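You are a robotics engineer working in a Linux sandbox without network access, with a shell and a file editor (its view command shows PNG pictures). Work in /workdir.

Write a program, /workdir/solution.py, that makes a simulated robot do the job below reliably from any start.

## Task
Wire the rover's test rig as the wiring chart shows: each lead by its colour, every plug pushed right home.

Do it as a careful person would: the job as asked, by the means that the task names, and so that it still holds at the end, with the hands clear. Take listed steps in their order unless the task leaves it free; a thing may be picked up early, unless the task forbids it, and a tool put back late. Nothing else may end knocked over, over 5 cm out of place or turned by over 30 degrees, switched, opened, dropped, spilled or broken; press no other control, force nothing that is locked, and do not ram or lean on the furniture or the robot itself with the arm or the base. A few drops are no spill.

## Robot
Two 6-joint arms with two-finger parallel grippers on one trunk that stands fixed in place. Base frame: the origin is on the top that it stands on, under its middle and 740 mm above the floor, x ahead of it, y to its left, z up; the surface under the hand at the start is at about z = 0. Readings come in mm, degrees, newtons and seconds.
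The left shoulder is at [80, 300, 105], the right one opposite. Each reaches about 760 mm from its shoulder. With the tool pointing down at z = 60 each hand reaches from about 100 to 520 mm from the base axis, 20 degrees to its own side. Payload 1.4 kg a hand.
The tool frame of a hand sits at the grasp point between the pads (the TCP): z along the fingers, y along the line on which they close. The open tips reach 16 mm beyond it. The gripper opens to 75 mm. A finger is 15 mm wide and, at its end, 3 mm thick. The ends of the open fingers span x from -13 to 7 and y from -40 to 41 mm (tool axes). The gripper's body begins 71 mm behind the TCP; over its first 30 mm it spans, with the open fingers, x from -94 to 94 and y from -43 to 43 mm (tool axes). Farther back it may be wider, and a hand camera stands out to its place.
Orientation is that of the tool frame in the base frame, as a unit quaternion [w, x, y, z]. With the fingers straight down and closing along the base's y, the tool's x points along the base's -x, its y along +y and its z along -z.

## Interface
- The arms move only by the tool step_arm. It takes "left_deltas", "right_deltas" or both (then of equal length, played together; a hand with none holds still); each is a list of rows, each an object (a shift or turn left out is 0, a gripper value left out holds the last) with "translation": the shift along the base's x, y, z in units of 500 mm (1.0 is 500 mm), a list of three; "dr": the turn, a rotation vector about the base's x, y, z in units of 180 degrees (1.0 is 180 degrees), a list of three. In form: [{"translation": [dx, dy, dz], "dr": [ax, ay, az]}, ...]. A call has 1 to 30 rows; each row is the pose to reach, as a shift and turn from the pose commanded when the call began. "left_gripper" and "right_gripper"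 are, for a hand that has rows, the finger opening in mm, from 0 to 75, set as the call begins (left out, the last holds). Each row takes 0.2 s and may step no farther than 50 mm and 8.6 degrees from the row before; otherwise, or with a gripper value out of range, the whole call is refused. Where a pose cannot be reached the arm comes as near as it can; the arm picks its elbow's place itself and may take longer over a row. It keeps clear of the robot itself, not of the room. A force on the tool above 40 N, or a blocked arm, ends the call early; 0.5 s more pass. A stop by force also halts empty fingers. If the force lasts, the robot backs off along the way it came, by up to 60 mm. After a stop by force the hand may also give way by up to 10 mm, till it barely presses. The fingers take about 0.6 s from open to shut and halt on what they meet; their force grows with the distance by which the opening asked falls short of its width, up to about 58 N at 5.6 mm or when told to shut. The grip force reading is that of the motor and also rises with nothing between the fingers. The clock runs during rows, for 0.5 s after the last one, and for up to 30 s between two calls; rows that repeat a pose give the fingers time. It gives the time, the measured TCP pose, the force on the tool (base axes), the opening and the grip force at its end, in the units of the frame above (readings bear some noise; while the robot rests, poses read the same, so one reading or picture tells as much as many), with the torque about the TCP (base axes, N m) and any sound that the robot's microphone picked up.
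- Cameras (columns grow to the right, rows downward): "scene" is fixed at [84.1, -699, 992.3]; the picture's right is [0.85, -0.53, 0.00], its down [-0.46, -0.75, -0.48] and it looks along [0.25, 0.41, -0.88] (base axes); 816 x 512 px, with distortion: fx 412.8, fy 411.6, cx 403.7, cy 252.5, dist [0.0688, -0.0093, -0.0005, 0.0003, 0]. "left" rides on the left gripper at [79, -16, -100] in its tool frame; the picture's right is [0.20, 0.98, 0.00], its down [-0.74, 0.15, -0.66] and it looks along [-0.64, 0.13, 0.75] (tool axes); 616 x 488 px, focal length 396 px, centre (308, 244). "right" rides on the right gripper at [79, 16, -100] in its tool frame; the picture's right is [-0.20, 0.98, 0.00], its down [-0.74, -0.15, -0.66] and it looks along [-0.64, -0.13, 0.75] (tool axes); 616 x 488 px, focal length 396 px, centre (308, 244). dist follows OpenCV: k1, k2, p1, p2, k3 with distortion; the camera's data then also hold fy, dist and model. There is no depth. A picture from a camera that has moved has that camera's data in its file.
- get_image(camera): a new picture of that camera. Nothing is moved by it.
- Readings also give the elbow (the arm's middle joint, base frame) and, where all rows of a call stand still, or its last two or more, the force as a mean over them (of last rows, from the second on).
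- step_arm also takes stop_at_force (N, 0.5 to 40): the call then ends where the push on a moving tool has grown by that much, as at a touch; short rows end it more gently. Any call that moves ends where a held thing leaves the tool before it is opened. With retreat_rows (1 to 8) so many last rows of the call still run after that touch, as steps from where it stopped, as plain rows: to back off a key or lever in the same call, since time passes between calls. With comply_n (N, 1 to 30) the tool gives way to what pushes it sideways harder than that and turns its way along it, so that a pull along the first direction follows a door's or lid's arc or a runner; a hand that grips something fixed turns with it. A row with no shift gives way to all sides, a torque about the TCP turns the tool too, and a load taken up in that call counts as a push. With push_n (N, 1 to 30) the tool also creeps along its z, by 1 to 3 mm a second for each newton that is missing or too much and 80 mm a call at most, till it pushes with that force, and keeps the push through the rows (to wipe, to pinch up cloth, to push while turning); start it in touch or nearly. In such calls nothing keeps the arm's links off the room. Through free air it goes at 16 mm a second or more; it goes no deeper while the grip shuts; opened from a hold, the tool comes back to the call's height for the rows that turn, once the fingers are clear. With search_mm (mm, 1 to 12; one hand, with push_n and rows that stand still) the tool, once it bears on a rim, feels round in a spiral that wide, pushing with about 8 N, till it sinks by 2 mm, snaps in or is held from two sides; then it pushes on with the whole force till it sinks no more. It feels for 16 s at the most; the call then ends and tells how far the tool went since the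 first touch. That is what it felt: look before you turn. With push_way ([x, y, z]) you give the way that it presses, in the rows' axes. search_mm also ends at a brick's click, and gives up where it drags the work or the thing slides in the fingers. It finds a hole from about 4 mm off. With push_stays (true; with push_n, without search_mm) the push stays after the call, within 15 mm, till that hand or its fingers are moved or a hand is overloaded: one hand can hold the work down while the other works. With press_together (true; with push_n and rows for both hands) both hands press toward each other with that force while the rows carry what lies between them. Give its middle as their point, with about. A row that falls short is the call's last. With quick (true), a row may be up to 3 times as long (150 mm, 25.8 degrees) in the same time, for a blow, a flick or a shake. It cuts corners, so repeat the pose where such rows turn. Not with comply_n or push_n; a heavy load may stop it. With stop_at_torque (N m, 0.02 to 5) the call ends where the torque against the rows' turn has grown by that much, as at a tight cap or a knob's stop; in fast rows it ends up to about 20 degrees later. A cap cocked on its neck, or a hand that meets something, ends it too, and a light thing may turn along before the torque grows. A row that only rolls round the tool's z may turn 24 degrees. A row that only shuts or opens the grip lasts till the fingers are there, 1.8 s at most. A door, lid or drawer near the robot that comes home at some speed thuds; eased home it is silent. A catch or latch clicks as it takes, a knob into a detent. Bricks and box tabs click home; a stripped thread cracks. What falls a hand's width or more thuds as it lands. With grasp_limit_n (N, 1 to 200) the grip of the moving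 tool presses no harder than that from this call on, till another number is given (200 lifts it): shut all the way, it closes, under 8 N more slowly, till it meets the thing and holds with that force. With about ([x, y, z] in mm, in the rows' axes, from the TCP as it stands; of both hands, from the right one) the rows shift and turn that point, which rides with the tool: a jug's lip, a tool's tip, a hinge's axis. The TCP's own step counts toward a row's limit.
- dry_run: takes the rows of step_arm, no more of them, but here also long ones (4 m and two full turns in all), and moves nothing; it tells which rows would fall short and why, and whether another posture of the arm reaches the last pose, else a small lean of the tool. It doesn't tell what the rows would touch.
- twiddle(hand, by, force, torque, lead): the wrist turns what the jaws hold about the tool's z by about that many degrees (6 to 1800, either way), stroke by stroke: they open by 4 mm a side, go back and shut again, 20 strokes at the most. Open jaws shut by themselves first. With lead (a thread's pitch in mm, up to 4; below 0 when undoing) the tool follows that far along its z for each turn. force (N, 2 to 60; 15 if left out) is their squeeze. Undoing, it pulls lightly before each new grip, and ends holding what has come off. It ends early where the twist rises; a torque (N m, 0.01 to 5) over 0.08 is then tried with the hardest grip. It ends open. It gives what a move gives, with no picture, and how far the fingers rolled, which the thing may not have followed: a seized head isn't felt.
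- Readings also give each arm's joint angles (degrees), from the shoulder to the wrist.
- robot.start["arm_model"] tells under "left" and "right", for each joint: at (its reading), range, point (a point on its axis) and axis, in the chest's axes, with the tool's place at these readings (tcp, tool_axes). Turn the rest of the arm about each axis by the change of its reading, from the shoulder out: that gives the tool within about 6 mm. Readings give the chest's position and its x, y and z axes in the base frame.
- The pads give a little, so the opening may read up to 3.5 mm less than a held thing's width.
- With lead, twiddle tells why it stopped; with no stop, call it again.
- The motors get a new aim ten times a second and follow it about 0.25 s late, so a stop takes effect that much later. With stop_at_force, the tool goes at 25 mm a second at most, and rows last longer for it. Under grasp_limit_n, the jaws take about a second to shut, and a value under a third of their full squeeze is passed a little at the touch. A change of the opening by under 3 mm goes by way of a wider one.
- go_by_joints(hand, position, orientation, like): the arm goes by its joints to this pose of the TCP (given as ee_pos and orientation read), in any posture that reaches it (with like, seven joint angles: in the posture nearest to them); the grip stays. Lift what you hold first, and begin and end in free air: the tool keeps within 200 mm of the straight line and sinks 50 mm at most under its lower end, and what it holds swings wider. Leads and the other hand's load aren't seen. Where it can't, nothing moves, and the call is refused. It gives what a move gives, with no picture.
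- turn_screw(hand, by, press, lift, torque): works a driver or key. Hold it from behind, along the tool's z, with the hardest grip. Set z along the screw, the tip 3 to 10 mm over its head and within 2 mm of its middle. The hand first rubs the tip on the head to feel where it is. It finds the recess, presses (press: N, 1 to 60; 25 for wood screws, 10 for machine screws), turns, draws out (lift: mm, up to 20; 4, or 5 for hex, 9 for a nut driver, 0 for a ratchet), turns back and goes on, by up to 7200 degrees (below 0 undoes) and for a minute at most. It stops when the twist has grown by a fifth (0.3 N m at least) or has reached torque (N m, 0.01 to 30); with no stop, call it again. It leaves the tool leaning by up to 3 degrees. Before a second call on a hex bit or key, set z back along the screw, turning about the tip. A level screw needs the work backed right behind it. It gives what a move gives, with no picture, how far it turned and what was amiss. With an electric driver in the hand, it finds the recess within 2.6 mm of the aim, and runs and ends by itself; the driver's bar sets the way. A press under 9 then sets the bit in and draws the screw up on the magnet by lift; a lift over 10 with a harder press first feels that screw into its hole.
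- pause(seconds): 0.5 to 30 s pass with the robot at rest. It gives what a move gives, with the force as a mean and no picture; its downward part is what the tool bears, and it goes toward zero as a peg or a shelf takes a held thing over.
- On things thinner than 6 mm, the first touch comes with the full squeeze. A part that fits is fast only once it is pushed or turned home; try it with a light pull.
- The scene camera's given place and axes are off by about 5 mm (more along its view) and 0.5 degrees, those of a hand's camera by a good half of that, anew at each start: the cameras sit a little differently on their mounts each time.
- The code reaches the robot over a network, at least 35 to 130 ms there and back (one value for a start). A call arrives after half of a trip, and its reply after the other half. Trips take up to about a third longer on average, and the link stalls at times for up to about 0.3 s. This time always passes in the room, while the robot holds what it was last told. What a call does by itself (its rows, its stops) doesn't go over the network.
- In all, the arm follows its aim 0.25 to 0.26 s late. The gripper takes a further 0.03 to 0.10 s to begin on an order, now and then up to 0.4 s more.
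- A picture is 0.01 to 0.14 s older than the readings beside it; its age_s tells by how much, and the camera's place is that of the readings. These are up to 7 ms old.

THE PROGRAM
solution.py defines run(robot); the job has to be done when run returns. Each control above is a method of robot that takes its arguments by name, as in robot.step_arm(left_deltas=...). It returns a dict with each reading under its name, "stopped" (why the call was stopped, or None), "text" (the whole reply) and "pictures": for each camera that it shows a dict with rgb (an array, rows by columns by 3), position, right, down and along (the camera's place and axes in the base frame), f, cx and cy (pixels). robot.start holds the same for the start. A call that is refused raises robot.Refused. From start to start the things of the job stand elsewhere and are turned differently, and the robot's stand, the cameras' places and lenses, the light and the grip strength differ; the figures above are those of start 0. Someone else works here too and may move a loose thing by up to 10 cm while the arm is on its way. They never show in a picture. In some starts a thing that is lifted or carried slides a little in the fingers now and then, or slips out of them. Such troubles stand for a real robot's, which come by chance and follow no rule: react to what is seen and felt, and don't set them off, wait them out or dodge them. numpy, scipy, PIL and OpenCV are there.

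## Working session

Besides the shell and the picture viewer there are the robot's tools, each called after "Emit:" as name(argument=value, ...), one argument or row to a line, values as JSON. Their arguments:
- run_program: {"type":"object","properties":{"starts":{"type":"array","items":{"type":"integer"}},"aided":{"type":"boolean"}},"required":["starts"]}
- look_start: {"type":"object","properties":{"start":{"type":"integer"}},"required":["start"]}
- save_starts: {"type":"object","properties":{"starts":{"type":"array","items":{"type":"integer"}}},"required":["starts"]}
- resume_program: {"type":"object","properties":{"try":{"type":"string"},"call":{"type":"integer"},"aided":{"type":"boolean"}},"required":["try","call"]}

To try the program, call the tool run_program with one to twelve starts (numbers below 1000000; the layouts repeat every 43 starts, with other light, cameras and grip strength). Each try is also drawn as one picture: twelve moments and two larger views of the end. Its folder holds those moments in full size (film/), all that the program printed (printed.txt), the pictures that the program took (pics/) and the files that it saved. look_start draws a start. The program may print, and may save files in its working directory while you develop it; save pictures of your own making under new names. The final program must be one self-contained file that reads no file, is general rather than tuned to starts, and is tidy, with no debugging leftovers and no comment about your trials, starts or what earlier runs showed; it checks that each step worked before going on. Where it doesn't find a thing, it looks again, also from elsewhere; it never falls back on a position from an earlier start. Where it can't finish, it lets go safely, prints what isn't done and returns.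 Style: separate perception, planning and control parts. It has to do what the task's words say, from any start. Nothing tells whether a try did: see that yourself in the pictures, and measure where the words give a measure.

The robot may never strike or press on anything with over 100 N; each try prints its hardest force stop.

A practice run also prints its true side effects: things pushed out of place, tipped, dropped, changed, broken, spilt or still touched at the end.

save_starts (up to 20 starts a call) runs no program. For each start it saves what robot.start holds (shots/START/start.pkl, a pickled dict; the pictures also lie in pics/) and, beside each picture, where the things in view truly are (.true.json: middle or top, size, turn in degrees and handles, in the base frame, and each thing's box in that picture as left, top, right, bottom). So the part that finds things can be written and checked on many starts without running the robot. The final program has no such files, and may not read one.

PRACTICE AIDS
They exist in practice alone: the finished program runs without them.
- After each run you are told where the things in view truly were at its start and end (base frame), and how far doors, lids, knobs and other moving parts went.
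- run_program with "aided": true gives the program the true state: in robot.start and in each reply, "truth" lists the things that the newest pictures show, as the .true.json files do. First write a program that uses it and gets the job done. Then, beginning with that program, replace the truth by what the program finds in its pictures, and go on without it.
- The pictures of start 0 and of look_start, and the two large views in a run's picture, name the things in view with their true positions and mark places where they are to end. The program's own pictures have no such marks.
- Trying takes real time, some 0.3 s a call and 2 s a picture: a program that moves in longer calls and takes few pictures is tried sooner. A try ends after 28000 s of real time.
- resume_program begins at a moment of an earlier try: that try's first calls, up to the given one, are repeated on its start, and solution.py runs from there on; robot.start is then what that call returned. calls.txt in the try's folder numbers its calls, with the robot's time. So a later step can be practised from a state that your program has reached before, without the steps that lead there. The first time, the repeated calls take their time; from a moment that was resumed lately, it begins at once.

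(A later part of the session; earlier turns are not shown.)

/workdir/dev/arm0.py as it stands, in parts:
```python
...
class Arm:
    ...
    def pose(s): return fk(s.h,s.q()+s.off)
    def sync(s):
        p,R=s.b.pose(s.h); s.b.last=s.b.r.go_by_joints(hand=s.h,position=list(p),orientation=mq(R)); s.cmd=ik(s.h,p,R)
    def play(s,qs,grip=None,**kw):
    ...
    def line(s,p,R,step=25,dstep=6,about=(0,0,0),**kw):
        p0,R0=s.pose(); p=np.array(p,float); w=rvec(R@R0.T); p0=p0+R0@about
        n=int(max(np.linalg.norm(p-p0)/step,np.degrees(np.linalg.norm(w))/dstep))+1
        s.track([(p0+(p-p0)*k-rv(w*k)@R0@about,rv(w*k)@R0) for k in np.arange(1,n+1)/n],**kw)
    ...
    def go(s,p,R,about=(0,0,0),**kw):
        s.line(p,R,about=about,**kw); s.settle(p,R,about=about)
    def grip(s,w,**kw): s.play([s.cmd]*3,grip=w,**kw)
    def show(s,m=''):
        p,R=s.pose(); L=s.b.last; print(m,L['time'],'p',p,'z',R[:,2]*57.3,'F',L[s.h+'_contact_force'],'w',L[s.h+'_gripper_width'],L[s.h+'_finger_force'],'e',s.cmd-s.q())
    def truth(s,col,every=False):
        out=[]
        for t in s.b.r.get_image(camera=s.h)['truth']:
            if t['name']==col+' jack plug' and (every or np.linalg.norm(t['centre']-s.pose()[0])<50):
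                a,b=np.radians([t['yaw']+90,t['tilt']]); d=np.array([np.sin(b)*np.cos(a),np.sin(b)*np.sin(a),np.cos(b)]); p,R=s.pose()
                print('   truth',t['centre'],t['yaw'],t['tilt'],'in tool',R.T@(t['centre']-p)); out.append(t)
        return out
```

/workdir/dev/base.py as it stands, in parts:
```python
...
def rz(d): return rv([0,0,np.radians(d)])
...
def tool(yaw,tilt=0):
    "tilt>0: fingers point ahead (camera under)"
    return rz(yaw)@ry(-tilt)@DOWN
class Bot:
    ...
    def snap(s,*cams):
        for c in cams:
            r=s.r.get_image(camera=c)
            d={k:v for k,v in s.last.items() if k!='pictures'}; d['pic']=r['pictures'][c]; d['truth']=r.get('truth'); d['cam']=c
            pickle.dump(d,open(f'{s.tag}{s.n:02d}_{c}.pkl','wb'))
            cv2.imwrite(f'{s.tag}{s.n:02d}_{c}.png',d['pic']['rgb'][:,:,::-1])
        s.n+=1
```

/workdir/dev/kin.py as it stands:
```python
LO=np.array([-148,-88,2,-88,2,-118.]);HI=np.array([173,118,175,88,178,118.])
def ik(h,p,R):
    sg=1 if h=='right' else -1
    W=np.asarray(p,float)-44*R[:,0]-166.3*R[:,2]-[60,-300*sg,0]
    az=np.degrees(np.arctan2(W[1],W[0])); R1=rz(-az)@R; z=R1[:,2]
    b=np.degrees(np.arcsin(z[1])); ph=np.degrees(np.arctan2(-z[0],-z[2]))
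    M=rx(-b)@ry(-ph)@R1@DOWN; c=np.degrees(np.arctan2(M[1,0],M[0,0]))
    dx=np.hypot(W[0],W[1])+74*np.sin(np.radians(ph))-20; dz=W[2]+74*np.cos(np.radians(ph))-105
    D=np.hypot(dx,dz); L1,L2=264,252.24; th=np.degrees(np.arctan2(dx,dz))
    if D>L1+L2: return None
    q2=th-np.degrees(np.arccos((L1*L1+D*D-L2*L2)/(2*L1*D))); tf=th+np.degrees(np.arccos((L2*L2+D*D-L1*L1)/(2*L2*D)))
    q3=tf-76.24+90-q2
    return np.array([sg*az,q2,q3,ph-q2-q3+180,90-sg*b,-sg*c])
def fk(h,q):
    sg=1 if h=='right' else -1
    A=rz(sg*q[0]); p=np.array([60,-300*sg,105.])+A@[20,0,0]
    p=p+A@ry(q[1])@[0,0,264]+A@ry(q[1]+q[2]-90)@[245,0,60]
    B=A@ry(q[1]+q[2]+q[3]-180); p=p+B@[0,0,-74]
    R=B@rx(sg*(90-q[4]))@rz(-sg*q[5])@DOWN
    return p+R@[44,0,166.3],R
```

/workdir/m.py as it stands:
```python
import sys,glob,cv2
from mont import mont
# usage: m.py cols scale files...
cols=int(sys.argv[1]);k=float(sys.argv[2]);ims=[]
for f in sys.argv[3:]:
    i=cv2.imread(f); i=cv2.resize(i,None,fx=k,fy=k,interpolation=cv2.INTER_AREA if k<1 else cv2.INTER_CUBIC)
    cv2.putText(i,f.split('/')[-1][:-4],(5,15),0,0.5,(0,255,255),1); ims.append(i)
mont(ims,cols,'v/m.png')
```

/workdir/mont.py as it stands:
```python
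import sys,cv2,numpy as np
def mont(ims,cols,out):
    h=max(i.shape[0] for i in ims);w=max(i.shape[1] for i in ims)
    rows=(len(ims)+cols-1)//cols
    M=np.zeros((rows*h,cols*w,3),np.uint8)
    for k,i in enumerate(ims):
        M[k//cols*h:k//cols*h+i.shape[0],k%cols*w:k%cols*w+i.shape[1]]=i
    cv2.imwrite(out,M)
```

```bash
cd /workdir && grep -v "^left_\|^right_\|^chest\|^time\|^right joints" runs/013_start12/printed.txt | head -40; python3 m.py 2 1 runs/013_start12/e0[0-4]*.png
```

```text
k 1 88.8 p [ 271.4 -151.6   72.4] z [ 13.5  -1.8 -55.6] F [0.4, 0.1, 8.4] w 11.0 57.2 e [-0.3  1.4  1.5 -1.6  0.5  0.6]
   truth [284.0, -153.0, 57.0] -88.0 2 in tool [-8.7  0.1 17.9]
k 2 89.8 p [ 271.5 -152.1   71.2] z [ 13.6  -1.8 -55.6] F [-0.7, 1.7, 10.1] w 11.0 57.0 e [-0.3  1.7  1.7 -2.   0.4  0.6]
   truth [284.0, -153.0, 56.0] -88.0 2 in tool [-8.5  0.6 17.8]
k 3 90.7 p [ 271.4 -152.    70.8] z [ 13.6  -1.8 -55.6] F [-0.5, 0.3, 12.0] w 11.0 57.1 e [-0.3  1.9  2.2 -2.6  0.4  0.5]
   truth [284.0, -153.0, 55.0] -88.0 2 in tool [-8.5  0.5 18.4]
k 4 91.7 p [ 270.8 -151.8   66.8] z [ 13.7  -1.7 -55.6] F [-2.0, 0.0, 10.6] w 11.0 57.1 e [-0.3  2.   1.8 -2.3  0.5  0.5]
   truth [284.0, -153.0, 51.0] -88.0 2 in tool [-9.1  0.3 18.5]
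heard: snap
k 5 92.9 p [ 270.8 -151.7   66.3] z [ 13.7  -1.7 -55.6] F [-1.4, -0.4, 13.9] w 11.0 57.0 e [-0.4  2.2  2.2 -2.9  0.5  0.6]
   truth [284.0, -153.0, 51.0] -88.0 2 in tool [-9.2  0.2 18.1]
k 6 93.9 p [ 271.4 -152.1   66.5] z [ 13.7  -1.7 -55.6] F [0.0, 1.0, 16.9] w 11.0 56.9 e [-0.2  2.4  2.8 -3.7  0.5  0.6]
   truth [284.0, -153.0, 51.0] -88.0 2 in tool [-8.6  0.5 18.1]
k 7 94.9 p [ 271.4 -152.    66.3] z [ 13.7  -1.7 -55.6] F [-0.5, 0.7, 19.5] w 11.0 57.5 e [-0.2  2.6  3.3 -4.3  0.5  0.6]
   truth [284.0, -153.0, 51.0] -88.0 2 in tool [-8.6  0.4 17.9]
k 8 96.0 p [ 271.3 -152.    66.1] z [ 13.9  -1.6 -55.6] F [-1.6, 0.0, 22.2] w 11.0 57.0 e [-0.3  3.1  3.5 -4.8  0.5  0.5]
   truth [284.0, -153.0, 51.0] -88.0 2 in tool [-8.7  0.4 17.8]
k 9 97.2 p [ 271.1 -152.1   65.9] z [ 14.   -1.5 -55.5] F [-2.1, -0.5, 24.1] w 11.0 57.2 e [-0.3  3.5  3.7 -5.3  0.5  0.4]
   truth [284.0, -153.0, 51.0] -88.0 1 in tool [-8.9  0.5 17.6]
k 10 98.2 p [ 270.7 -151.7   63.9] z [ 13.9  -1.5 -55.6] F [-3.2, -1.0, 24.8] w 11.0 56.7 e [-0.3  3.6  3.9 -5.7  0.5  0.5]
   truth [284.0, -153.0, 51.0] -88.0 1 in tool [-9.8  0.2 15.7]
k 11 99.2 p [ 270.2 -151.6   63. ] z [ 13.9  -1.5 -55.6] F [-2.8, -1.7, 26.3] w 11.0 56.5 e [-0.4  3.9  4.1 -6.2  0.5  0.4]
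   truth [284.0, -153.0, 51.0] -88.0 1 in tool [-10.5   0.2  15. ]
k 12 100.2 p [ 269.4 -152.9   61.9] z [ 13.9  -1.5 -55.6] F [-4.5, -1.1, 28.7] w 11.0 57.2 e [-0.3  4.5  4.1 -6.7  0.5  0.5]
   truth [284.0, -153.0, 51.0] -88.0 1 in tool [-11.5   1.5  14.1]
k 10 101.5 p [ 270.4 -151.9   63. ] z [ 14.1  -1.5 -55.5] F [-4.8, -3.1, 24.1] w 11.0 57.4 e [-0.4  3.8  3.5 -5.3  0.4  0.3]
   truth [284.0, -153.0, 51.0] -88.0 1 in tool [-10.2   0.5  15. ]
k 8 102.5 p [ 270.6 -152.4   64.4] z [ 14.4  -1.3 -55.5] F [-6.8, -2.4, 20.0] w 11.0 57.5 e [-0.3  3.7  2.5 -3.8  0.4  0.5]
   truth [284.0, -153.0, 51.0] -88.0 1 in tool [-9.6  0.8 16.3]
k 6 103.5 p [ 271.  -152.1   65.8] z [ 14.5  -1.2 -55.4] F [-7.1, -3.6, 15.7] w 11.0 57.5 e [-0.3  3.3  1.7 -2.5  0.5  0.5]
   truth [284.0, -153.0, 51.0] -88.0 1 in tool [-8.9  0.4 17.6]
k 4 104.5 p [ 271.1 -152.1   66.2] z [ 14.3  -1.3 -55.5] F [-6.4, -4.2, 11.8] w 11.0 57.6 e [-0.3  2.7  1.  -1.4  0.5  0.6]
   truth [284.0, -153.0, 51.0] -88.0 1 in tool [-8.8  0.4 17.9]
k 2 105.5 p [ 271.1 -152.1   66.6] z [ 14.1  -1.5 -55.5] F [-4.6, -3.5, 5.9] w 11.0 56.5 e [-0.3  2.1  0.3 -0.3  0.4  0.4]
   truth [284.0, -153.0, 51.0] -88.0 1 in tool [-8.7  0.5 18.3]
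k 0 106.5 p [ 271.1 -152.    66.9] z [ 14.   -1.5 -55.5] F [-5.3, -2.9, 1.3] w 11.0 57.1 e [-0.3  1.6 -0.6  1.   0.5  0.5]
   truth [284.0, -153.0, 51.0] -88.0 2 in tool [-8.7  0.4 18.6]
k -2 107.5 p [ 270.9 -151.9   67.2] z [ 13.8  -1.7 -55.6] F [-5.5, -3.0, -3.4] w 11.0 57.0 e [-0.4  1.  -1.4  2.   0.4  0.5]
   truth [284.0, -153.0, 51.0] -88.0 2 in tool [-8.8  0.4 18.9]
k -4 108.5 p [ 270.7 -152.    67.5] z [ 13.4  -2.  -55.7] F [-4.0, -3.3, -6.7] w 11.0 57.1 e [-0.4  0.3 -2.   2.8  0.4  0.2]
```

View /workdir/v/m.png

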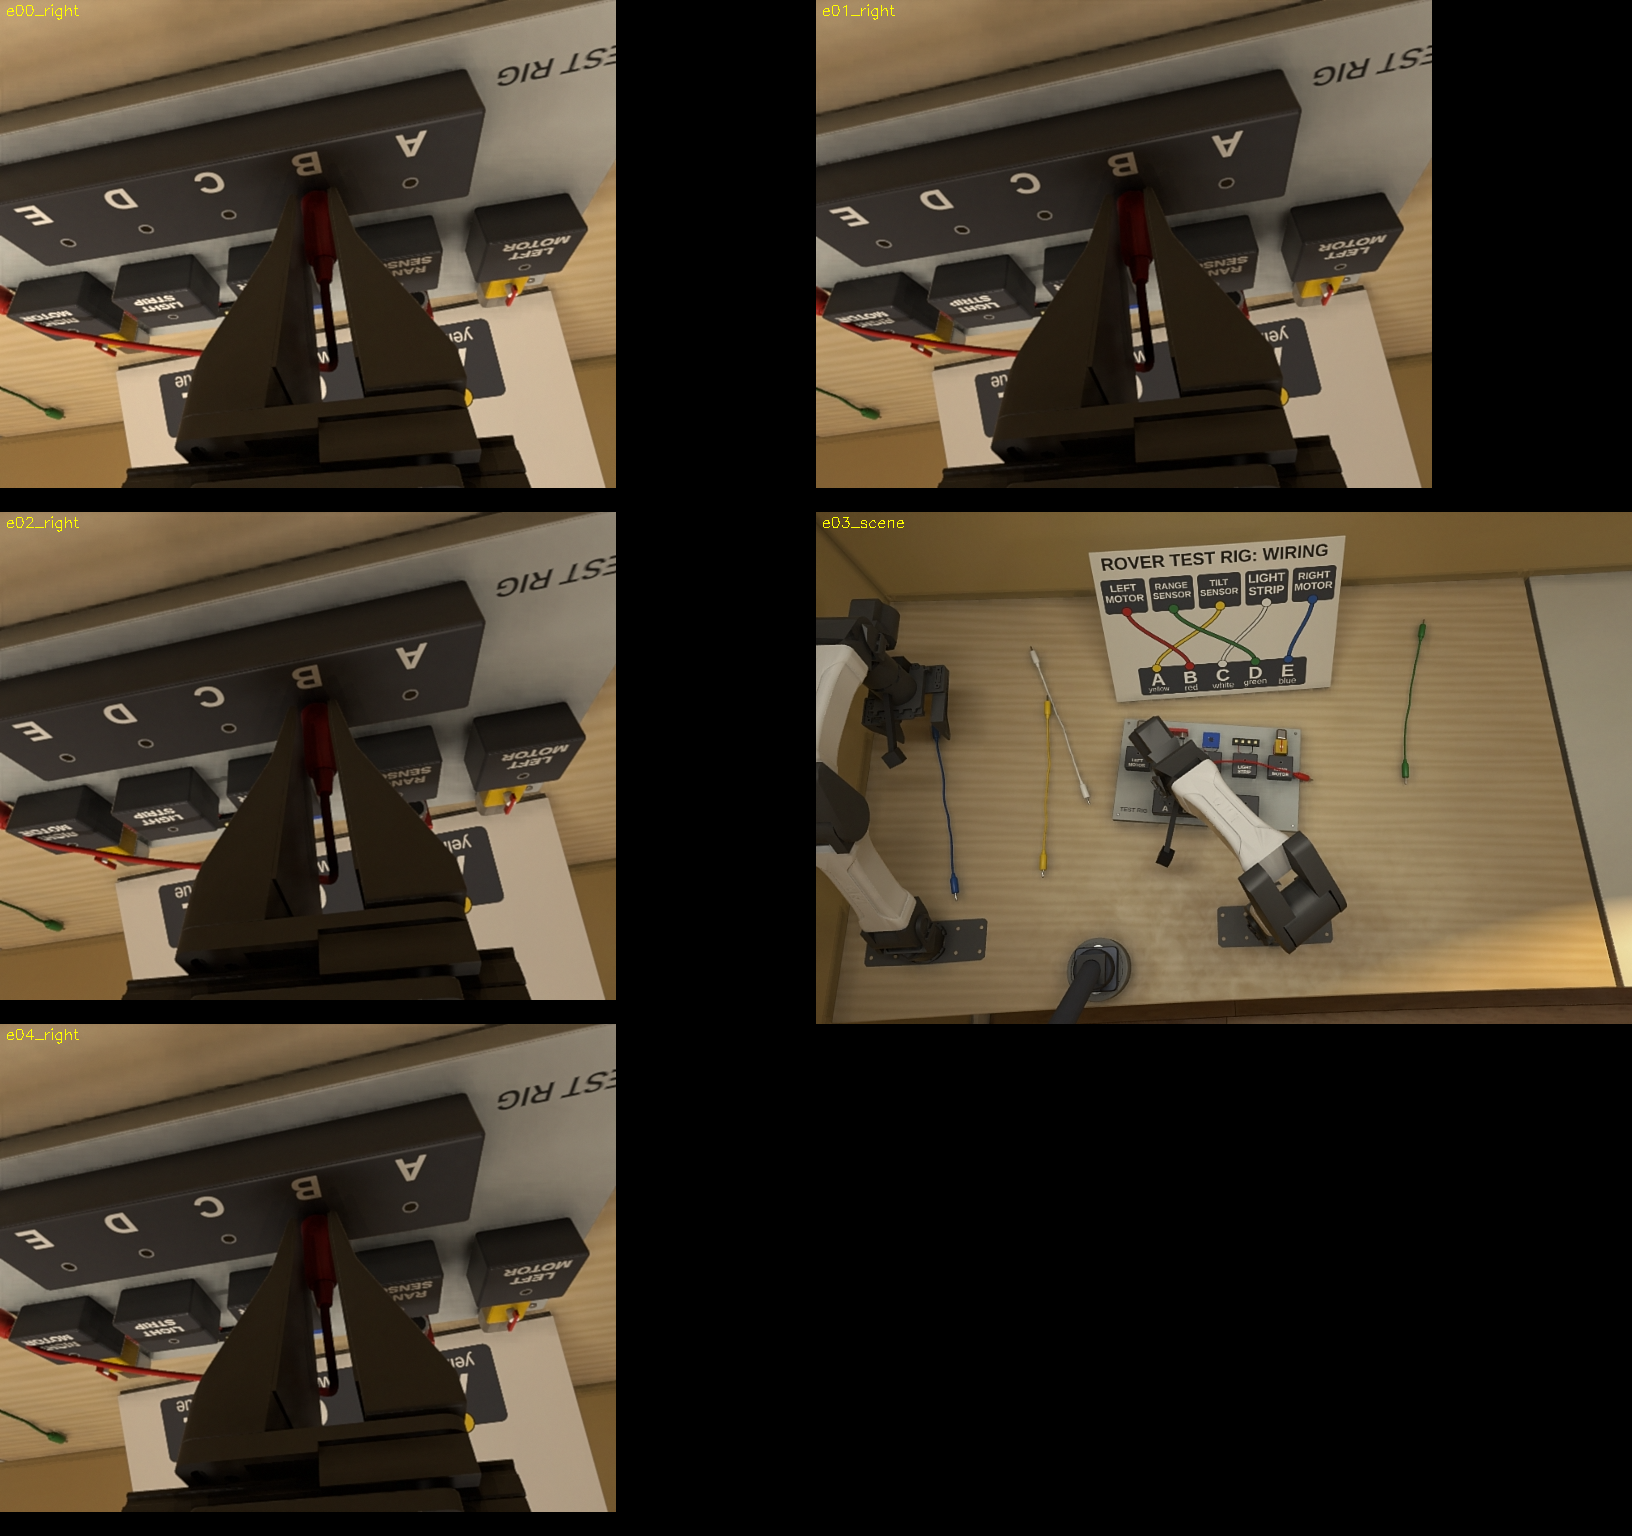

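```bash
cd /workdir && cat dev/side.py; ls -t v | head -30; cat dev/e7.py
```

```text
import sys; sys.path.insert(0,'dev')
from base import *
sys.path.insert(0,'.')
from mont import mont
ims=[]
for k in (0,1):
    d=pickle.load(open(f'runs/005_start12/e0{k}_left.pkl','rb'));p=d['pic']
    R=np.array([p['right'],p['down'],p['along']]).T; c=p['position']
    Rt=qmat(d['right_orientation']);t=np.array(d['right_ee_pos'])
    U,V=np.meshgrid(np.arange(120,-120,-.4),np.arange(-140,60,.4))
    q=(np.stack([U,U*0+6,V],-1)@Rt.T+t-c)@R
    im=cv2.remap(cv2.convertScaleAbs(p['rgb'][:,:,::-1],alpha=2),(q[...,0]/q[...,2]*p['f']+p['cx']-.5).astype('f4'),(q[...,1]/q[...,2]*p['f']+p['cy']-.5).astype('f4'),cv2.INTER_CUBIC)
    for u in range(-100,120,20):
        for v in range(-120,60,20): cv2.circle(im,(int((120-u)/.4),int((v+140)/.4)),1 if u or v else 3,(0,255,0),-1)
    ims.append(im)
for k in (2,3,4): ims.append(cv2.imread(f'runs/005_start12/e0{k}_right.png'))
ims.insert(2,cv2.imread('runs/005_start12/e01_left.png'))
mont(ims,3,'v/m.png')
m.png
g.png
lay.png
z.png
sc42.png
sc36.png
sc30.png
sc24.png
sc18.png
sc12.png
sc6.png
sc0.png
def run(robot):
    b=Bot(robot); A=Arm(b,'right',[1,.15,-1.33,1.78,.54,-2.9]); A.sync()
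    C=np.array([279,-187.5,0]); Rr=rz(-96); g=np.array([0,0,16.])
    def at(u,v,z): return C+Rr@[u,v,z]
    A.go(at(215,0,90),tool(-96,20),about=g)
    A.go(at(200,0,24),tool(-96,20),about=g); A.truth('red'); b.snap('right')
    A.grip(0,grasp_limit_n=2.5); A.show('light'); A.truth('red')
    for i,(u,z) in enumerate([(192,24),(187,25),(182,26),(177,28),(172,29),(167,30),(163,30),(158,30),(153,30)]):
        A.line(at(u,0,z),tool(-96,20-2.5*i),about=g); A.show(f'u {u}'); A.truth('red')
        if i%2==0: b.snap('right')
    A.grip(0,grasp_limit_n=20); A.show('firm')
    A.go(at(175,0,60),tool(-96,0),about=g); A.truth('red'); b.snap('right')
```

```bash
cd /workdir && python3 dev/side.py
```

```text
(no output)
```

View /workdir/v/m.png

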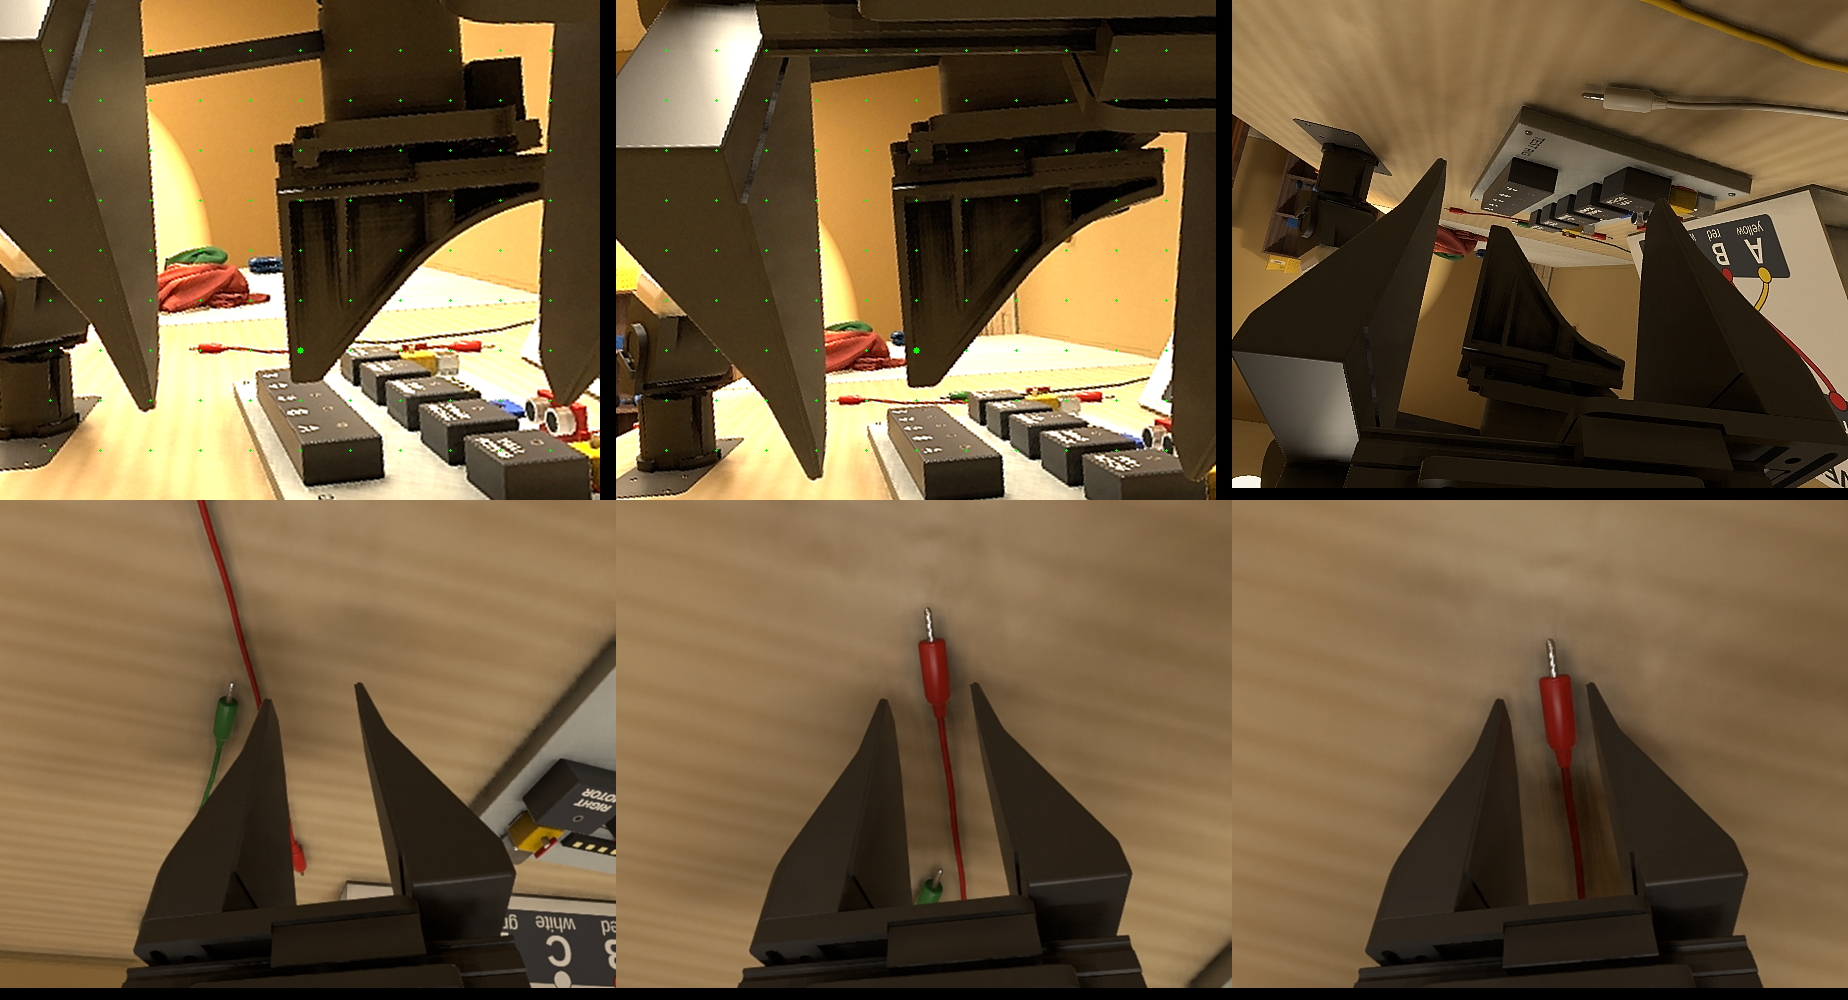

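```bash
cd /workdir && cat dev/e6.py; cat dev/e5.py | head -30; cat runs/012_start12/calls.txt | head -60 | tr '\n' ';'; for r in 009 010 011; do echo; echo $r; cat runs/${r}_start12/printed.txt | head -40; done
```

```text
def run(robot):
    b=Bot(robot); A=Arm(b,'right',[1,.15,-1.33,1.78,.54,-2.9]); B=Arm(b,'left'); A.sync(); B.sync()
    R=tool(18,-25); d=-rz(18)[:,0]; c=np.array([186,-589,6.])-d*3; g=np.array([-1,0,11.])
    A.go(c+[0,0,30],R,about=g,grip=24); A.show(); b.snap('right')
    for i in range(12):
        z=A.pose()[0][2]; A.line(c+[0,0,20-3*i],R,about=g); A.show('down')
        if i>1 and z-A.pose()[0][2]<.7: break
    b.snap('right'); A.grip(0,grasp_limit_n=10); A.grip(0); A.show('shut'); b.snap('right'); A.truth('red')
    A.go(c+[0,0,80],R,about=g); A.truth('red')
    A.go([230,-450,120],tool(0,0)); A.truth('red')
    A.go([230,-200,120],tool(-90,0)); A.truth('red'); b.snap('right','scene')
def mq(R):
    x,y,z,w=Rot.from_matrix(R).as_quat(); return [w,x,y,z]
def run(robot):
    rng=np.random.default_rng(0); log=[]
    for h,p in (('right',[290,-230,110]),('left',[420,250,110])):
        R=tool(0,0); p=np.array(p,float)
        L=robot.go_by_joints(hand=h,position=list(p),orientation=mq(R)); print(L['time'],L['stopped'],L[h+'_ee_pos'])
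        q0=ik(h,p,R); qc=q0.copy()
        seq=[np.ones(6)*a*np.array([1,1,-1,1,1,1]) for a in list(np.arange(0,2.6,.25))+list(np.arange(2.5,-2.6,-.25))+list(np.arange(-2.5,1.6,.5))]
        seq+=[rng.normal(size=6)*2 for i in range(15)]
        for d in seq:
            p0,R0=fk(h,qc); qc=q0+d; p1,R1=fk(h,qc)
            rows=[dict(translation=list((p1-p0)*k/500),dr=list(Rot.from_matrix(R1@R0.T).as_rotvec()*k/np.pi)) for k in (.34,.67,1)]
            L=robot.step_arm(**{h+'_deltas':rows})
            q=ik(h,L[h+'_ee_pos'],qmat(L[h+'_orientation']))
            log.append(np.r_[qc,q,np.array(L[h+'_joint angles'])[[0,1,3,4,5,6]],L[h+'_contact_force'],L[h+'_ft_torque']])
    np.save('log.npy',log)
1 0.9 s go_by_joints;2 1.7 s go_by_joints;3 3.4 s step_arm;4 4.2 s step_arm;5 5.1 s step_arm;6 6.1 s step_arm;7 6.9 s step_arm;8 7.1 s get_image;9 8.0 s step_arm;10 8.8 s step_arm;11 9.7 s step_arm;12 10.6 s step_arm;13 11.4 s step_arm;14 12.2 s step_arm;15 12.5 s get_image;16 15.1 s step_arm;17 16.4 s step_arm;18 16.5 s get_image;19 16.7 s get_image;20 18.1 s step_arm;21 19.0 s step_arm;22 19.8 s step_arm;23 20.7 s step_arm;24 21.5 s step_arm;25 21.7 s get_image;26 23.6 s step_arm;27 24.4 s step_arm;28 25.2 s step_arm;29 26.1 s step_arm;30 26.9 s step_arm;31 27.1 s get_image;32 31.0 s step_arm;33 31.9 s step_arm;34 32.7 s step_arm;35 32.9 s get_image;36 33.0 s get_image;37 32.9 s get_image;38 33.8 s go_by_joints;39 36.3 s step_arm;40 37.2 s step_arm;41 38.1 s step_arm;42 38.9 s step_arm;43 39.7 s step_arm;44 41.0 s step_arm;45 41.8 s step_arm;46 42.8 s step_arm;47 43.6 s step_arm;48 44.4 s step_arm;49 44.5 s get_image;50 44.7 s get_image;51 46.0 s step_arm;52 46.2 s get_image;53 47.1 s step_arm;54 47.2 s get_image;55 47.4 s get_image;56 48.3 s step_arm;57 48.5 s get_image;58 49.3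 s step_arm;59 49.4 s get_image;60 49.6 s get_image;
009
   settle 3 [-0.5  2.  -0.3]
 6.9 p [ 191.9 -584.9   46.1] z [-23.1  -7.2 -51.9] F [0.1, 0.0, -4.2] w 24.5 0.2 e [ 0.3 -1.5 -1.2  1.  -0.8 -0.6]
down 8.0 p [ 189.4 -585.    35.7] z [-23.6  -6.7 -51.8] F [0.2, 0.8, 2.2] w 24.5 0.1 e [-0.2  0.9  1.  -1.4  0.7 -0.7]
down 8.8 p [ 191.3 -585.3   32.5] z [-23.4  -7.  -51.9] F [-0.9, -0.9, 3.8] w 24.5 0.1 e [ 0.4  0.7  0.9 -1.   0.7 -0.6]
down 9.7 p [ 191.1 -584.5   28.8] z [-23.3  -7.  -51.9] F [0.0, -0.6, 3.1] w 24.5 0.1 e [ 0.3  1.1  0.6 -0.8  0.7 -0.5]
down 10.6 p [ 191.6 -587.    27. ] z [-23.   -7.3 -52. ] F [-4.1, 4.5, 0.4] w 24.5 0.1 e [-0.2  1.2 -1.1 -0.6  0.7  0.7]
down 11.4 p [ 192.9 -586.2   24.9] z [-23.2  -7.4 -51.9] F [0.4, -1.2, 4.5] w 24.5 0.1 e [ 0.2  1.   1.2 -1.   0.6  0.4]
down 12.2 p [ 191.5 -587.2   24.5] z [-23.1  -7.4 -51.9] F [2.7, 0.1, 6.8] w 24.5 0.3 e [-0.2  1.4  1.4 -1.4  0.5 -0.7]
shut 16.4 p [ 190.6 -586.6   24.4] z [-23.5  -7.4 -51.7] F [3.2, 0.2, 6.1] w 11.8 11.7 e [-0.3  1.3  1.2 -1.5  0.3 -0.7]
   truth [184.0, -586.0, 6.0] -73.0 90 in tool [-2.4  2.5 19.2]
   truth [477.0, -494.0, 6.0] -72.0 90 in tool [-279.7   -0.6 -112.8]
   settle 3 [ 1.1 -0.8  0. ]
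   truth [188.0, -588.0, 76.0] -72.0 89 in tool [-3.7  1.5 20.8]
   truth [464.0, -498.0, 6.0] -72.0 90 in tool [-296.7    0.5  -37. ]
   settle 3 [-0.3  0.1 -0.4]
   truth [229.0, -451.0, 102.0] -85.0 65 in tool [ 0.7 -1.2 17.6]
   truth [490.0, -494.0, 6.0] -106.0 90 in tool [-260.3  -45.6  112.9]
   settle 2 [0.3 0.  0.3]
   truth [233.0, -200.0, 104.0] -175.0 65 in tool [ 0.   2.7 16.3]
   truth [372.0, -417.0, 7.0] -134.0 83 in tool [-214.9  145.3  112.8]

010
   settle 3 [-1.3  1.  -2.6]
   settle 3 [-3.   1.7 -1.9]
   truth [253.0, -383.0, 25.0] -180.0 51 in tool [-0.6 -2.1 16.2]
   truth [384.0, -438.0, 6.0] -31.0 90 in tool [-36.7 134.   43.3]
u 192 45.6 p [ 259.1 -374.    42.7] z [ -1.5 -14.8 -55.3] F [-0.4, -2.8, -3.9] w 11.7 12.6 e [ 0.3 -1.  -1.1  0.7  0.6  1. ]
   truth [258.0, -379.0, 28.0] -180.0 51 in tool [-1.1 -0.6 15.5]
   truth [384.0, -438.0, 6.0] -31.0 90 in tool [-40.1 130.6  48.8]
u 187 46.9 p [ 258.3 -373.3   41.5] z [ -1.8 -13.3 -55.7] F [-4.5, 2.3, -2.7] w 11.7 11.5 e [-0.3  1.  -1.3  1.  -1.7 -0.8]
   truth [257.0, -378.0, 26.0] 180.0 52 in tool [-1.  -0.6 16.2]
   truth [384.0, -438.0, 6.0] -31.0 90 in tool [-41.  132.3  45.4]
u 182 47.9 p [ 259.3 -373.6   43.4] z [ -1.9 -12.1 -56. ] F [-5.3, 2.2, -3.4] w 11.7 11.8 e [-0.2  0.5 -1.1  1.3 -2.9 -0.9]
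   truth [258.0, -378.0, 27.0] 179.0 53 in tool [-1.  -0.7 17. ]
   truth [384.0, -438.0, 6.0] -31.0 90 in tool [-41.1 131.5  46. ]
u 177 49.1 p [ 260.  -373.3   46.1] z [ -1.3 -11.1 -56.2] F [1.6, -1.9, -4.2] w 11.7 12.0 e [-0.3 -1.  -1.   1.6 -4.3 -0.9]
   truth [260.0, -376.0, 31.0] 179.0 55 in tool [ 0.3  0.3 15.4]
   truth [384.0, -439.0, 6.0] -31.0 90 in tool [-42.4 130.6  49.3]
u 172 50.3 p [ 261.1 -358.9   46. ] z [ -1.2  -5.7 -57. ] F [-4.5, 4.5, -2.1] w 11.7 11.7 e [-0.7  0.6 -0.9  0.7 -1.5 -1.1]
   truth [260.0, -360.0, 30.0] 179.0 60 in tool [ 0.4 -0.8 16. ]
   truth [384.0, -438.0, 6.0] -31.0 90 in tool [-61.2 131.2  45. ]
u 167 51.5 p [ 261.6 -354.6   47.6] z [ -0.7  -3.1 -57.2] F [-4.2, 3.5, -2.6] w 11.7 11.7 e [-0.6  0.2 -0.6  0.5 -1.3 -0.9]
   truth [261.0, -356.0, 31.0] 178.0 62 in tool [-0.5 -0.3 16.7]
   truth [384.0, -438.0, 6.0] -31.0 90 in tool [-67.8 130.8  44.5]
u 163 52.5 p [ 259.6 -350.8   46.2] z [ -0.9  -0.3 -57.3] F [1.5, 2.5, 2.3] w 11.7 11.1 e [-0.3  0.9  0.9  0.4 -1.2 -1. ]
   truth [259.0, -352.0, 29.0] 178.0 65 in tool [-1.1 -0.2 17.2]
   truth [383.0, -438.0, 6.0] -31.0 90 in tool [-72.6 132.9  38.8]
   settle 3 [-0.3 -0.1  0.2]
   truth [259.0, -365.0, 59.0] 178.0 65 in tool [-3.4 -1.2 17.2]
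   truth [385.0, -439.0, 6.0] -32.0 90 in tool [-64.  131.6  70.8]

011
   settle 3 [-1.   0.3 -3. ]
   settle 3 [0.7 0.1 1.7]
   truth [257.0, -387.0, 26.0] -180.0 46 in tool [-0.9 -1.8 16. ]
light 46.3 p [ 260.1 -380.8   41.3] z [ -1.8 -19.6 -53.8] F [0.2, -0.3, -3.8] w 12.0 6.3 e [ 0.2 -0.8 -0.7 -0.9 -0.6  0.5]
   truth [258.0, -387.0, 26.0] -180.0 46 in tool [-0.7 -1.5 16.6]
u 192 47.3 p [ 259.9 -371.9   38.6] z [ -1.6 -19.6 -53.8] F [4.7, -2.7, 0.3] w 12.0 6.7 e [ 0.  -0.6  0.7  1.   0.6  0.9]
   truth [257.0, -377.0, 23.0] -179.0 46 in tool [ 0.4 -2.5 16.5]
u 187 48.5 p [ 259.1 -371.5   38. ] z [ -2.6 -18.2 -54.3] F [-4.7, 1.7, -2.1] w 12.0 7.1 e [-0.6  0.5 -1.1  0.8 -1.9 -1.3]
   truth [258.0, -376.0, 23.0] -180.0 47 in tool [ 0.4 -0.4 15.7]
u 182 49.5 p [ 260.  -371.3   41.5] z [ -1.9 -17.1 -54.7] F [0.6, 0.7, -4.8] w 12.0 6.8 e [-0.6 -1.1 -1.   1.  -3.1 -1.2]
   truth [258.0, -377.0, 26.0] 180.0 48 in tool [-0.9 -1.3 16.6]
u 177 50.8 p [ 260.  -371.2   41.9] z [ -2.3 -15.6 -55.1] F [-5.4, 0.6, -3.1] w 12.0 6.8 e [-0.3  0.7 -1.   1.3 -4.1 -1.2]
   truth [258.0, -377.0, 26.0] 179.0 49 in tool [-1.4 -1.1 17. ]
u 172 52.5 p [ 260.  -368.7   46.2] z [ -1.3 -13.7 -55.6] F [0.1, -1.2, -4.2] w 12.1 6.6 e [-0.1 -0.6 -1.   1.2 -4.4 -0.8]
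   truth [259.0, -375.0, 30.0] 179.0 42 in tool [-2.3 -0.3 17.2]
u 167 53.9 p [ 261.2 -366.2   44.5] z [ -2.  -11.6 -56.1] F [-4.1, 0.4, -1.8] w 12.1 6.3 e [-0.1  0.5 -0.6  1.2 -5.  -1. ]
   truth [260.0, -373.0, 28.0] 180.0 35 in tool [-3.3 -0.2 17.5]
u 163 55.1 p [ 262.  -359.2   47.3] z [ -0.6  -8.4 -56.7] F [5.6, -1.2, 2.1] w 12.1 6.6 e [-0.2 -0.5  1.1  1.1 -3.8 -1.2]
   truth [261.0, -367.0, 29.0] -179.0 19 in tool [-5.1 -0.2 19.2]
u 158 56.5 p [ 260.7 -355.7   44.1] z [ -1.2  -5.6 -57. ] F [-1.1, -0.1, 3.7] w 12.0 6.0 e [ 0.2  1.   1.1  1.1 -3.8 -0.7]
   truth [260.0, -365.0, 26.0] -179.0 14 in tool [-7.4  0.6 18.9]
u 153 57.5 p [ 260.9 -354.4   44.2] z [ -0.8  -4.4 -57.1] F [-1.8, -1.2, 3.7] w 12.1 5.8 e [ 0.1  1.4  1.1  1.3 -5.  -0.8]
   truth [260.0, -364.0, 26.0] -178.0 12 in tool [-8.2  0.3 18.9]
firm 59.1 p [ 261.  -353.    44.2] z [ -0.8  -3.6 -57.2] F [-2.6, -0.5, 4.9] w 11.6 19.6 e [ 0.3  1.2  1.1  1.2 -4.2 -0.5]
   settle 3 [-0.2  0.3  0.4]
   truth [258.0, -370.0, 57.0] -177.0 14 in tool [-8.9 -1.6 19.4]
```

```bash
cd /workdir && cat > dev/e10.py <<'E'
def run(robot):
    b=Bot(robot); A=Arm(b,'right',[1,.15,-1.33,1.78,.54,-2.9]); A.sync()
    g=np.array([-1,0,11.]); yaw=-25; f=rz(yaw)[:,0]; P=np.array([340,-470,0.])
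    A.line([300,-520,100],tool(0,0),about=g)
    A.go(P+[0,0,55],tool(yaw,48),about=g); A.truth('red'); b.snap('right','scene')
    for i in range(14):
        z=A.pose()[0][2]; zz=42-3*i; A.line(P+[0,0,zz],tool(yaw,48),about=g); A.show('down'); A.truth('red')
        if i>1 and z-A.pose()[0][2]<.7: break
    p0,R0=fk('right',A.cmd); p0=p0+R0@g+[0,0,-4]
    A.play([ik('right',p0-R0@g,R0)]); A.show('press')
    A.grip(0,grasp_limit_n=2.5); A.show('light'); A.truth('red'); b.snap('right')
    for k in range(1,11):
        A.play([ik('right',p0-f*4*k-R0@g,R0)]); A.show(f'k {k}'); A.truth('red')
        if k%3==0: b.snap('right')
E
cat dev/base.py dev/kin.py dev/arm0.py dev/e10.py > solution.py
```

```text
(no output)
```

Emit:
resume_program(
  try="012_start12",
  call=25,
  aided=true,
)

```text
start 12: the program ran to its end; ended at 47 s after 43 calls; force stops 0; side effects: rig red lead a is still touched; picture: runs/014_start12/film.png
truly, at the start (base frame, mm): yellow patch lead middle [338.0, 108.0, 3.0]; yellow jack plug middle [184.0, 108.0, 6.0], turned -90.0 degrees; yellow jack plug middle [490.0, 112.0, 6.0], turned -88.0 degrees; red patch lead middle [331.0, -541.0, 3.0]; red jack plug middle [186.0, -589.0, 6.0], turned -72.0 degrees; red jack plug middle [477.0, -494.0, 6.0], turned -72.0 degrees; white patch lead middle [457.0, 88.0, 3.0]; white jack plug middle [314.0, 36.0, 6.0], turned -70.0 degrees; white jack plug middle [601.0, 142.0, 6.0], turned -70.0 degrees; green patch lead middle [478.0, -595.0, 3.0]; green jack plug middle [328.0, -564.0, 6.0], turned -96.0 degrees; green jack plug middle [625.0, -636.0, 6.0], turned -106.0 degrees; blue patch lead middle [301.0, 290.0, 3.0]; blue jack plug middle [151.0, 260.0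, 6.0], turned -78.0 degrees; blue jack plug middle [451.0, 322.0, 6.0], turned -78.0 degrees; test rig middle [339.0, -196.0, 22.0], turned -96.0 degrees
truly, at the end (base frame, mm): yellow patch lead middle [338.0, 108.0, 3.0]; yellow jack plug middle [184.0, 108.0, 6.0], turned -90.0 degrees; yellow jack plug middle [490.0, 112.0, 6.0], turned -88.0 degrees; red patch lead middle [401.0, -500.0, 53.0]; red jack plug middle [306.0, -455.0, 34.0], turned -107.0 degrees; red jack plug middle [521.0, -471.0, 6.0], turned -46.0 degrees; white patch lead middle [457.0, 88.0, 3.0]; white jack plug middle [314.0, 36.0, 6.0], turned -70.0 degrees; white jack plug middle [601.0, 142.0, 6.0], turned -70.0 degrees; green patch lead middle [478.0, -595.0, 3.0]; green jack plug middle [328.0, -564.0, 6.0], turned -96.0 degrees; green jack plug middle [625.0, -636.0, 6.0], turned -106.0 degrees; blue patch lead middle [301.0, 290.0, 3.0]; blue jack plug middle [151.0, 260.0, 6.0], turned -78.0 degrees; blue jack plug middle [451.0, 322.0, 6.0], turned -78.0 degrees; test rig middle [339.0, -196.0, 22.0], turned -96.0 degrees
39.4] F [-1.7, -3.3, 3.8] w 11.6 11.4 e [ 0.3  0.5  1.  -1.5  0.7  0.7]
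   truth [333.0, -469.0, 30.0] -106.0 19 in tool [ 3.3 -3.1 11.1]
down 33.7 p [ 329.2 -464.    40.7] z [ 38.2 -17.8 -38.9] F [3.4, -4.2, 0.4] w 11.6 11.3 e [ 0.2 -0.9  0.8 -1.4  0.5  0.4]
   truth [333.0, -469.0, 30.0] -107.0 18 in tool [ 4.1 -2.9 11.3]
press 34.7 p [ 329.  -463.8   39.5] z [ 38.4 -17.8 -38.6] F [2.6, -4.8, 2.9] w 11.6 11.7 e [ 0.3 -0.1  0.8 -1.8  0.6  0.5]
light 36.0 p [ 329.9 -464.4   39.7] z [ 38.7 -18.1 -38.2] F [2.1, -3.4, 1.6] w 11.9 6.5 e [ 0.2 -0.1  0.4 -0.9  0.6  0.5]
   truth [334.0, -469.0, 29.0] -107.0 17 in tool [ 4.2 -2.4 11.4]
k 1 37.1 p [ 327.3 -462.4   37.7] z [ 38.6 -17.9 -38.4] F [3.6, -3.8, 0.2] w 11.9 6.4 e [ 0.  -0.8  0.5 -0.6  0.5  0.4]
   truth [331.0, -467.0, 27.0] -107.0 17 in tool [ 4.5 -2.6 11.1]
k 2 38.1 p [ 325.2 -462.1   39.4] z [ 38.8 -18.2 -38. ] F [4.8, -3.4, 0.4] w 11.9 6.2 e [ 0.  -0.8  0.6 -0.1  0.3  0.2]
   truth [329.0, -466.0, 29.0] -107.0 17 in tool [ 4.4 -2.  10.7]
k 3 39.1 p [ 323.3 -461.7   42.4] z [ 39.2 -18.6 -37.4] F [4.3, -2.6, 0.5] w 11.9 6.8 e [-0.  -0.5  0.6  0.4  0.2  0.2]
   truth [328.0, -465.0, 32.0] -107.0 16 in tool [ 4.2 -1.  11.1]
k 4 40.4 p [ 320.8 -460.1   41.7] z [ 39.2 -18.6 -37.4] F [4.8, -3.2, 0.1] w 11.9 7.1 e [-0.2 -0.9  0.6  0.8  0.   0.1]
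   truth [326.0, -464.0, 32.0] -107.0 16 in tool [ 3.2 -1.3 11.1]
k 5 41.4 p [ 318.6 -459.4   44.1] z [ 39.6 -18.9 -36.8] F [5.5, -1.6, -0.9] w 11.9 6.4 e [-0.3 -0.7  0.6  1.3 -0.  -0.1]
   truth [324.0, -463.0, 34.0] -107.0 15 in tool [ 3.6 -0.9 11.4]
k 6 42.4 p [ 314.9 -458.1   45.6] z [ 39.6 -19.1 -36.7] F [5.8, -1.2, 1.0] w 11.9 6.8 e [-0.3 -0.4  0.7  1.2 -0.2 -0.2]
   truth [319.0, -462.0, 35.0] -107.0 15 in tool [ 4.7 -1.7 10.9]
k 7 43.7 p [ 310.9 -456.8   45.6] z [ 39.5 -19.3 -36.8] F [5.6, -1.0, -0.1] w 11.9 6.6 e [-0.3 -0.5  0.8  1.  -0.4 -0.4]
   truth [316.0, -461.0, 35.0] -107.0 15 in tool [ 4.  -1.5 11.8]
k 8 44.7 p [ 307.7 -454.9   45.1] z [ 39.5 -19.3 -36.8] F [5.6, -2.4, 0.1] w 11.9 6.7 e [-0.5 -0.6  0.7  1.3 -0.5 -0.5]
   truth [312.0, -458.0, 35.0] -107.0 15 in tool [ 4.4 -0.9 10.5]
k 9 45.7 p [ 304.3 -453.1   45.3] z [ 39.4 -19.4 -36.8] F [5.0, -1.7, 0.9] w 11.9 6.6 e [-0.7 -0.7  0.7  1.4 -0.9 -0.7]
   truth [309.0, -457.0, 35.0] -107.0 15 in tool [ 4.1 -1.4 11.1]
k 10 46.9 p [ 301.6 -451.6   45.7] z [ 39.4 -19.4 -36.8] F [5.3, -1.8, 0.8] w 11.9 7.0 e [-0.8 -0.9  0.9  1.4 -1.  -0.8]
   truth [306.0, -455.0, 35.0] -107.0 15 in tool [ 4.7 -1.  11.1]
```

```bash
cd /workdir && cat runs/014_start12/printed.txt | head -24
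```

```text
   settle 3 [-0.9  0.1 -1.7]
   truth [335.0, -470.0, 49.0] -106.0 18 in tool [ 4.6 -1.9 11.2]
down 31.5 p [ 325.9 -461.5   41.1] z [ 37.3 -17.  -40. ] F [-1.6, -1.7, 3.9] w 11.6 12.1 e [ 0.3  0.8  0.8 -2.5  0.7  0.8]
   truth [330.0, -467.0, 31.0] -107.0 19 in tool [ 3.  -3.3 11.3]
down 32.5 p [ 329.1 -463.8   40. ] z [ 37.8 -17.3 -39.4] F [-1.7, -3.3, 3.8] w 11.6 11.4 e [ 0.3  0.5  1.  -1.5  0.7  0.7]
   truth [333.0, -469.0, 30.0] -106.0 19 in tool [ 3.3 -3.1 11.1]
down 33.7 p [ 329.2 -464.    40.7] z [ 38.2 -17.8 -38.9] F [3.4, -4.2, 0.4] w 11.6 11.3 e [ 0.2 -0.9  0.8 -1.4  0.5  0.4]
   truth [333.0, -469.0, 30.0] -107.0 18 in tool [ 4.1 -2.9 11.3]
press 34.7 p [ 329.  -463.8   39.5] z [ 38.4 -17.8 -38.6] F [2.6, -4.8, 2.9] w 11.6 11.7 e [ 0.3 -0.1  0.8 -1.8  0.6  0.5]
light 36.0 p [ 329.9 -464.4   39.7] z [ 38.7 -18.1 -38.2] F [2.1, -3.4, 1.6] w 11.9 6.5 e [ 0.2 -0.1  0.4 -0.9  0.6  0.5]
   truth [334.0, -469.0, 29.0] -107.0 17 in tool [ 4.2 -2.4 11.4]
k 1 37.1 p [ 327.3 -462.4   37.7] z [ 38.6 -17.9 -38.4] F [3.6, -3.8, 0.2] w 11.9 6.4 e [ 0.  -0.8  0.5 -0.6  0.5  0.4]
   truth [331.0, -467.0, 27.0] -107.0 17 in tool [ 4.5 -2.6 11.1]
k 2 38.1 p [ 325.2 -462.1   39.4] z [ 38.8 -18.2 -38. ] F [4.8, -3.4, 0.4] w 11.9 6.2 e [ 0.  -0.8  0.6 -0.1  0.3  0.2]
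   truth [329.0, -466.0, 29.0] -107.0 17 in tool [ 4.4 -2.  10.7]
k 3 39.1 p [ 323.3 -461.7   42.4] z [ 39.2 -18.6 -37.4] F [4.3, -2.6, 0.5] w 11.9 6.8 e [-0.  -0.5  0.6  0.4  0.2  0.2]
   truth [328.0, -465.0, 32.0] -107.0 16 in tool [ 4.2 -1.  11.1]
k 4 40.4 p [ 320.8 -460.1   41.7] z [ 39.2 -18.6 -37.4] F [4.8, -3.2, 0.1] w 11.9 7.1 e [-0.2 -0.9  0.6  0.8  0.   0.1]
   truth [326.0, -464.0, 32.0] -107.0 16 in tool [ 3.2 -1.3 11.1]
k 5 41.4 p [ 318.6 -459.4   44.1] z [ 39.6 -18.9 -36.8] F [5.5, -1.6, -0.9] w 11.9 6.4 e [-0.3 -0.7  0.6  1.3 -0.  -0.1]
   truth [324.0, -463.0, 34.0] -107.0 15 in tool [ 3.6 -0.9 11.4]
k 6 42.4 p [ 314.9 -458.1   45.6] z [ 39.6 -19.1 -36.7] F [5.8, -1.2, 1.0] w 11.9 6.8 e [-0.3 -0.4  0.7  1.2 -0.2 -0.2]
   truth [319.0, -462.0, 35.0] -107.0 15 in tool [ 4.7 -1.7 10.9]
k 7 43.7 p [ 310.9 -456.8   45.6] z [ 39.5 -19.3 -36.8] F [5.6, -1.0, -0.1] w 11.9 6.6 e [-0.3 -0.5  0.8  1.  -0.4 -0.4]
```

```bash
cd /workdir && ls runs/014_start12 runs/014_start12/film; python3 m.py 2 1 runs/014_start12/e00_scene.png runs/014_start12/e00_right.png runs/014_start12/e01_right.png runs/014_start12/e04_right.png
```

```text
runs/014_start12:
calls.txt
e00_right.pkl
e00_right.png
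e00_scene.pkl
e00_scene.png
e01_right.pkl
e01_right.png
e02_right.pkl
e02_right.png
e03_right.pkl
e03_right.png
e04_right.pkl
e04_right.png
film
film.png
pics
printed.txt
solution.py

runs/014_start12/film:
00_0s.png
01_5s.png
02_11s.png
03_16s.png
04_21s.png
05_27s.png
06_27s.png
07_31s.png
08_36s.png
09_41s.png
10_47s.png
11_47s.png
```

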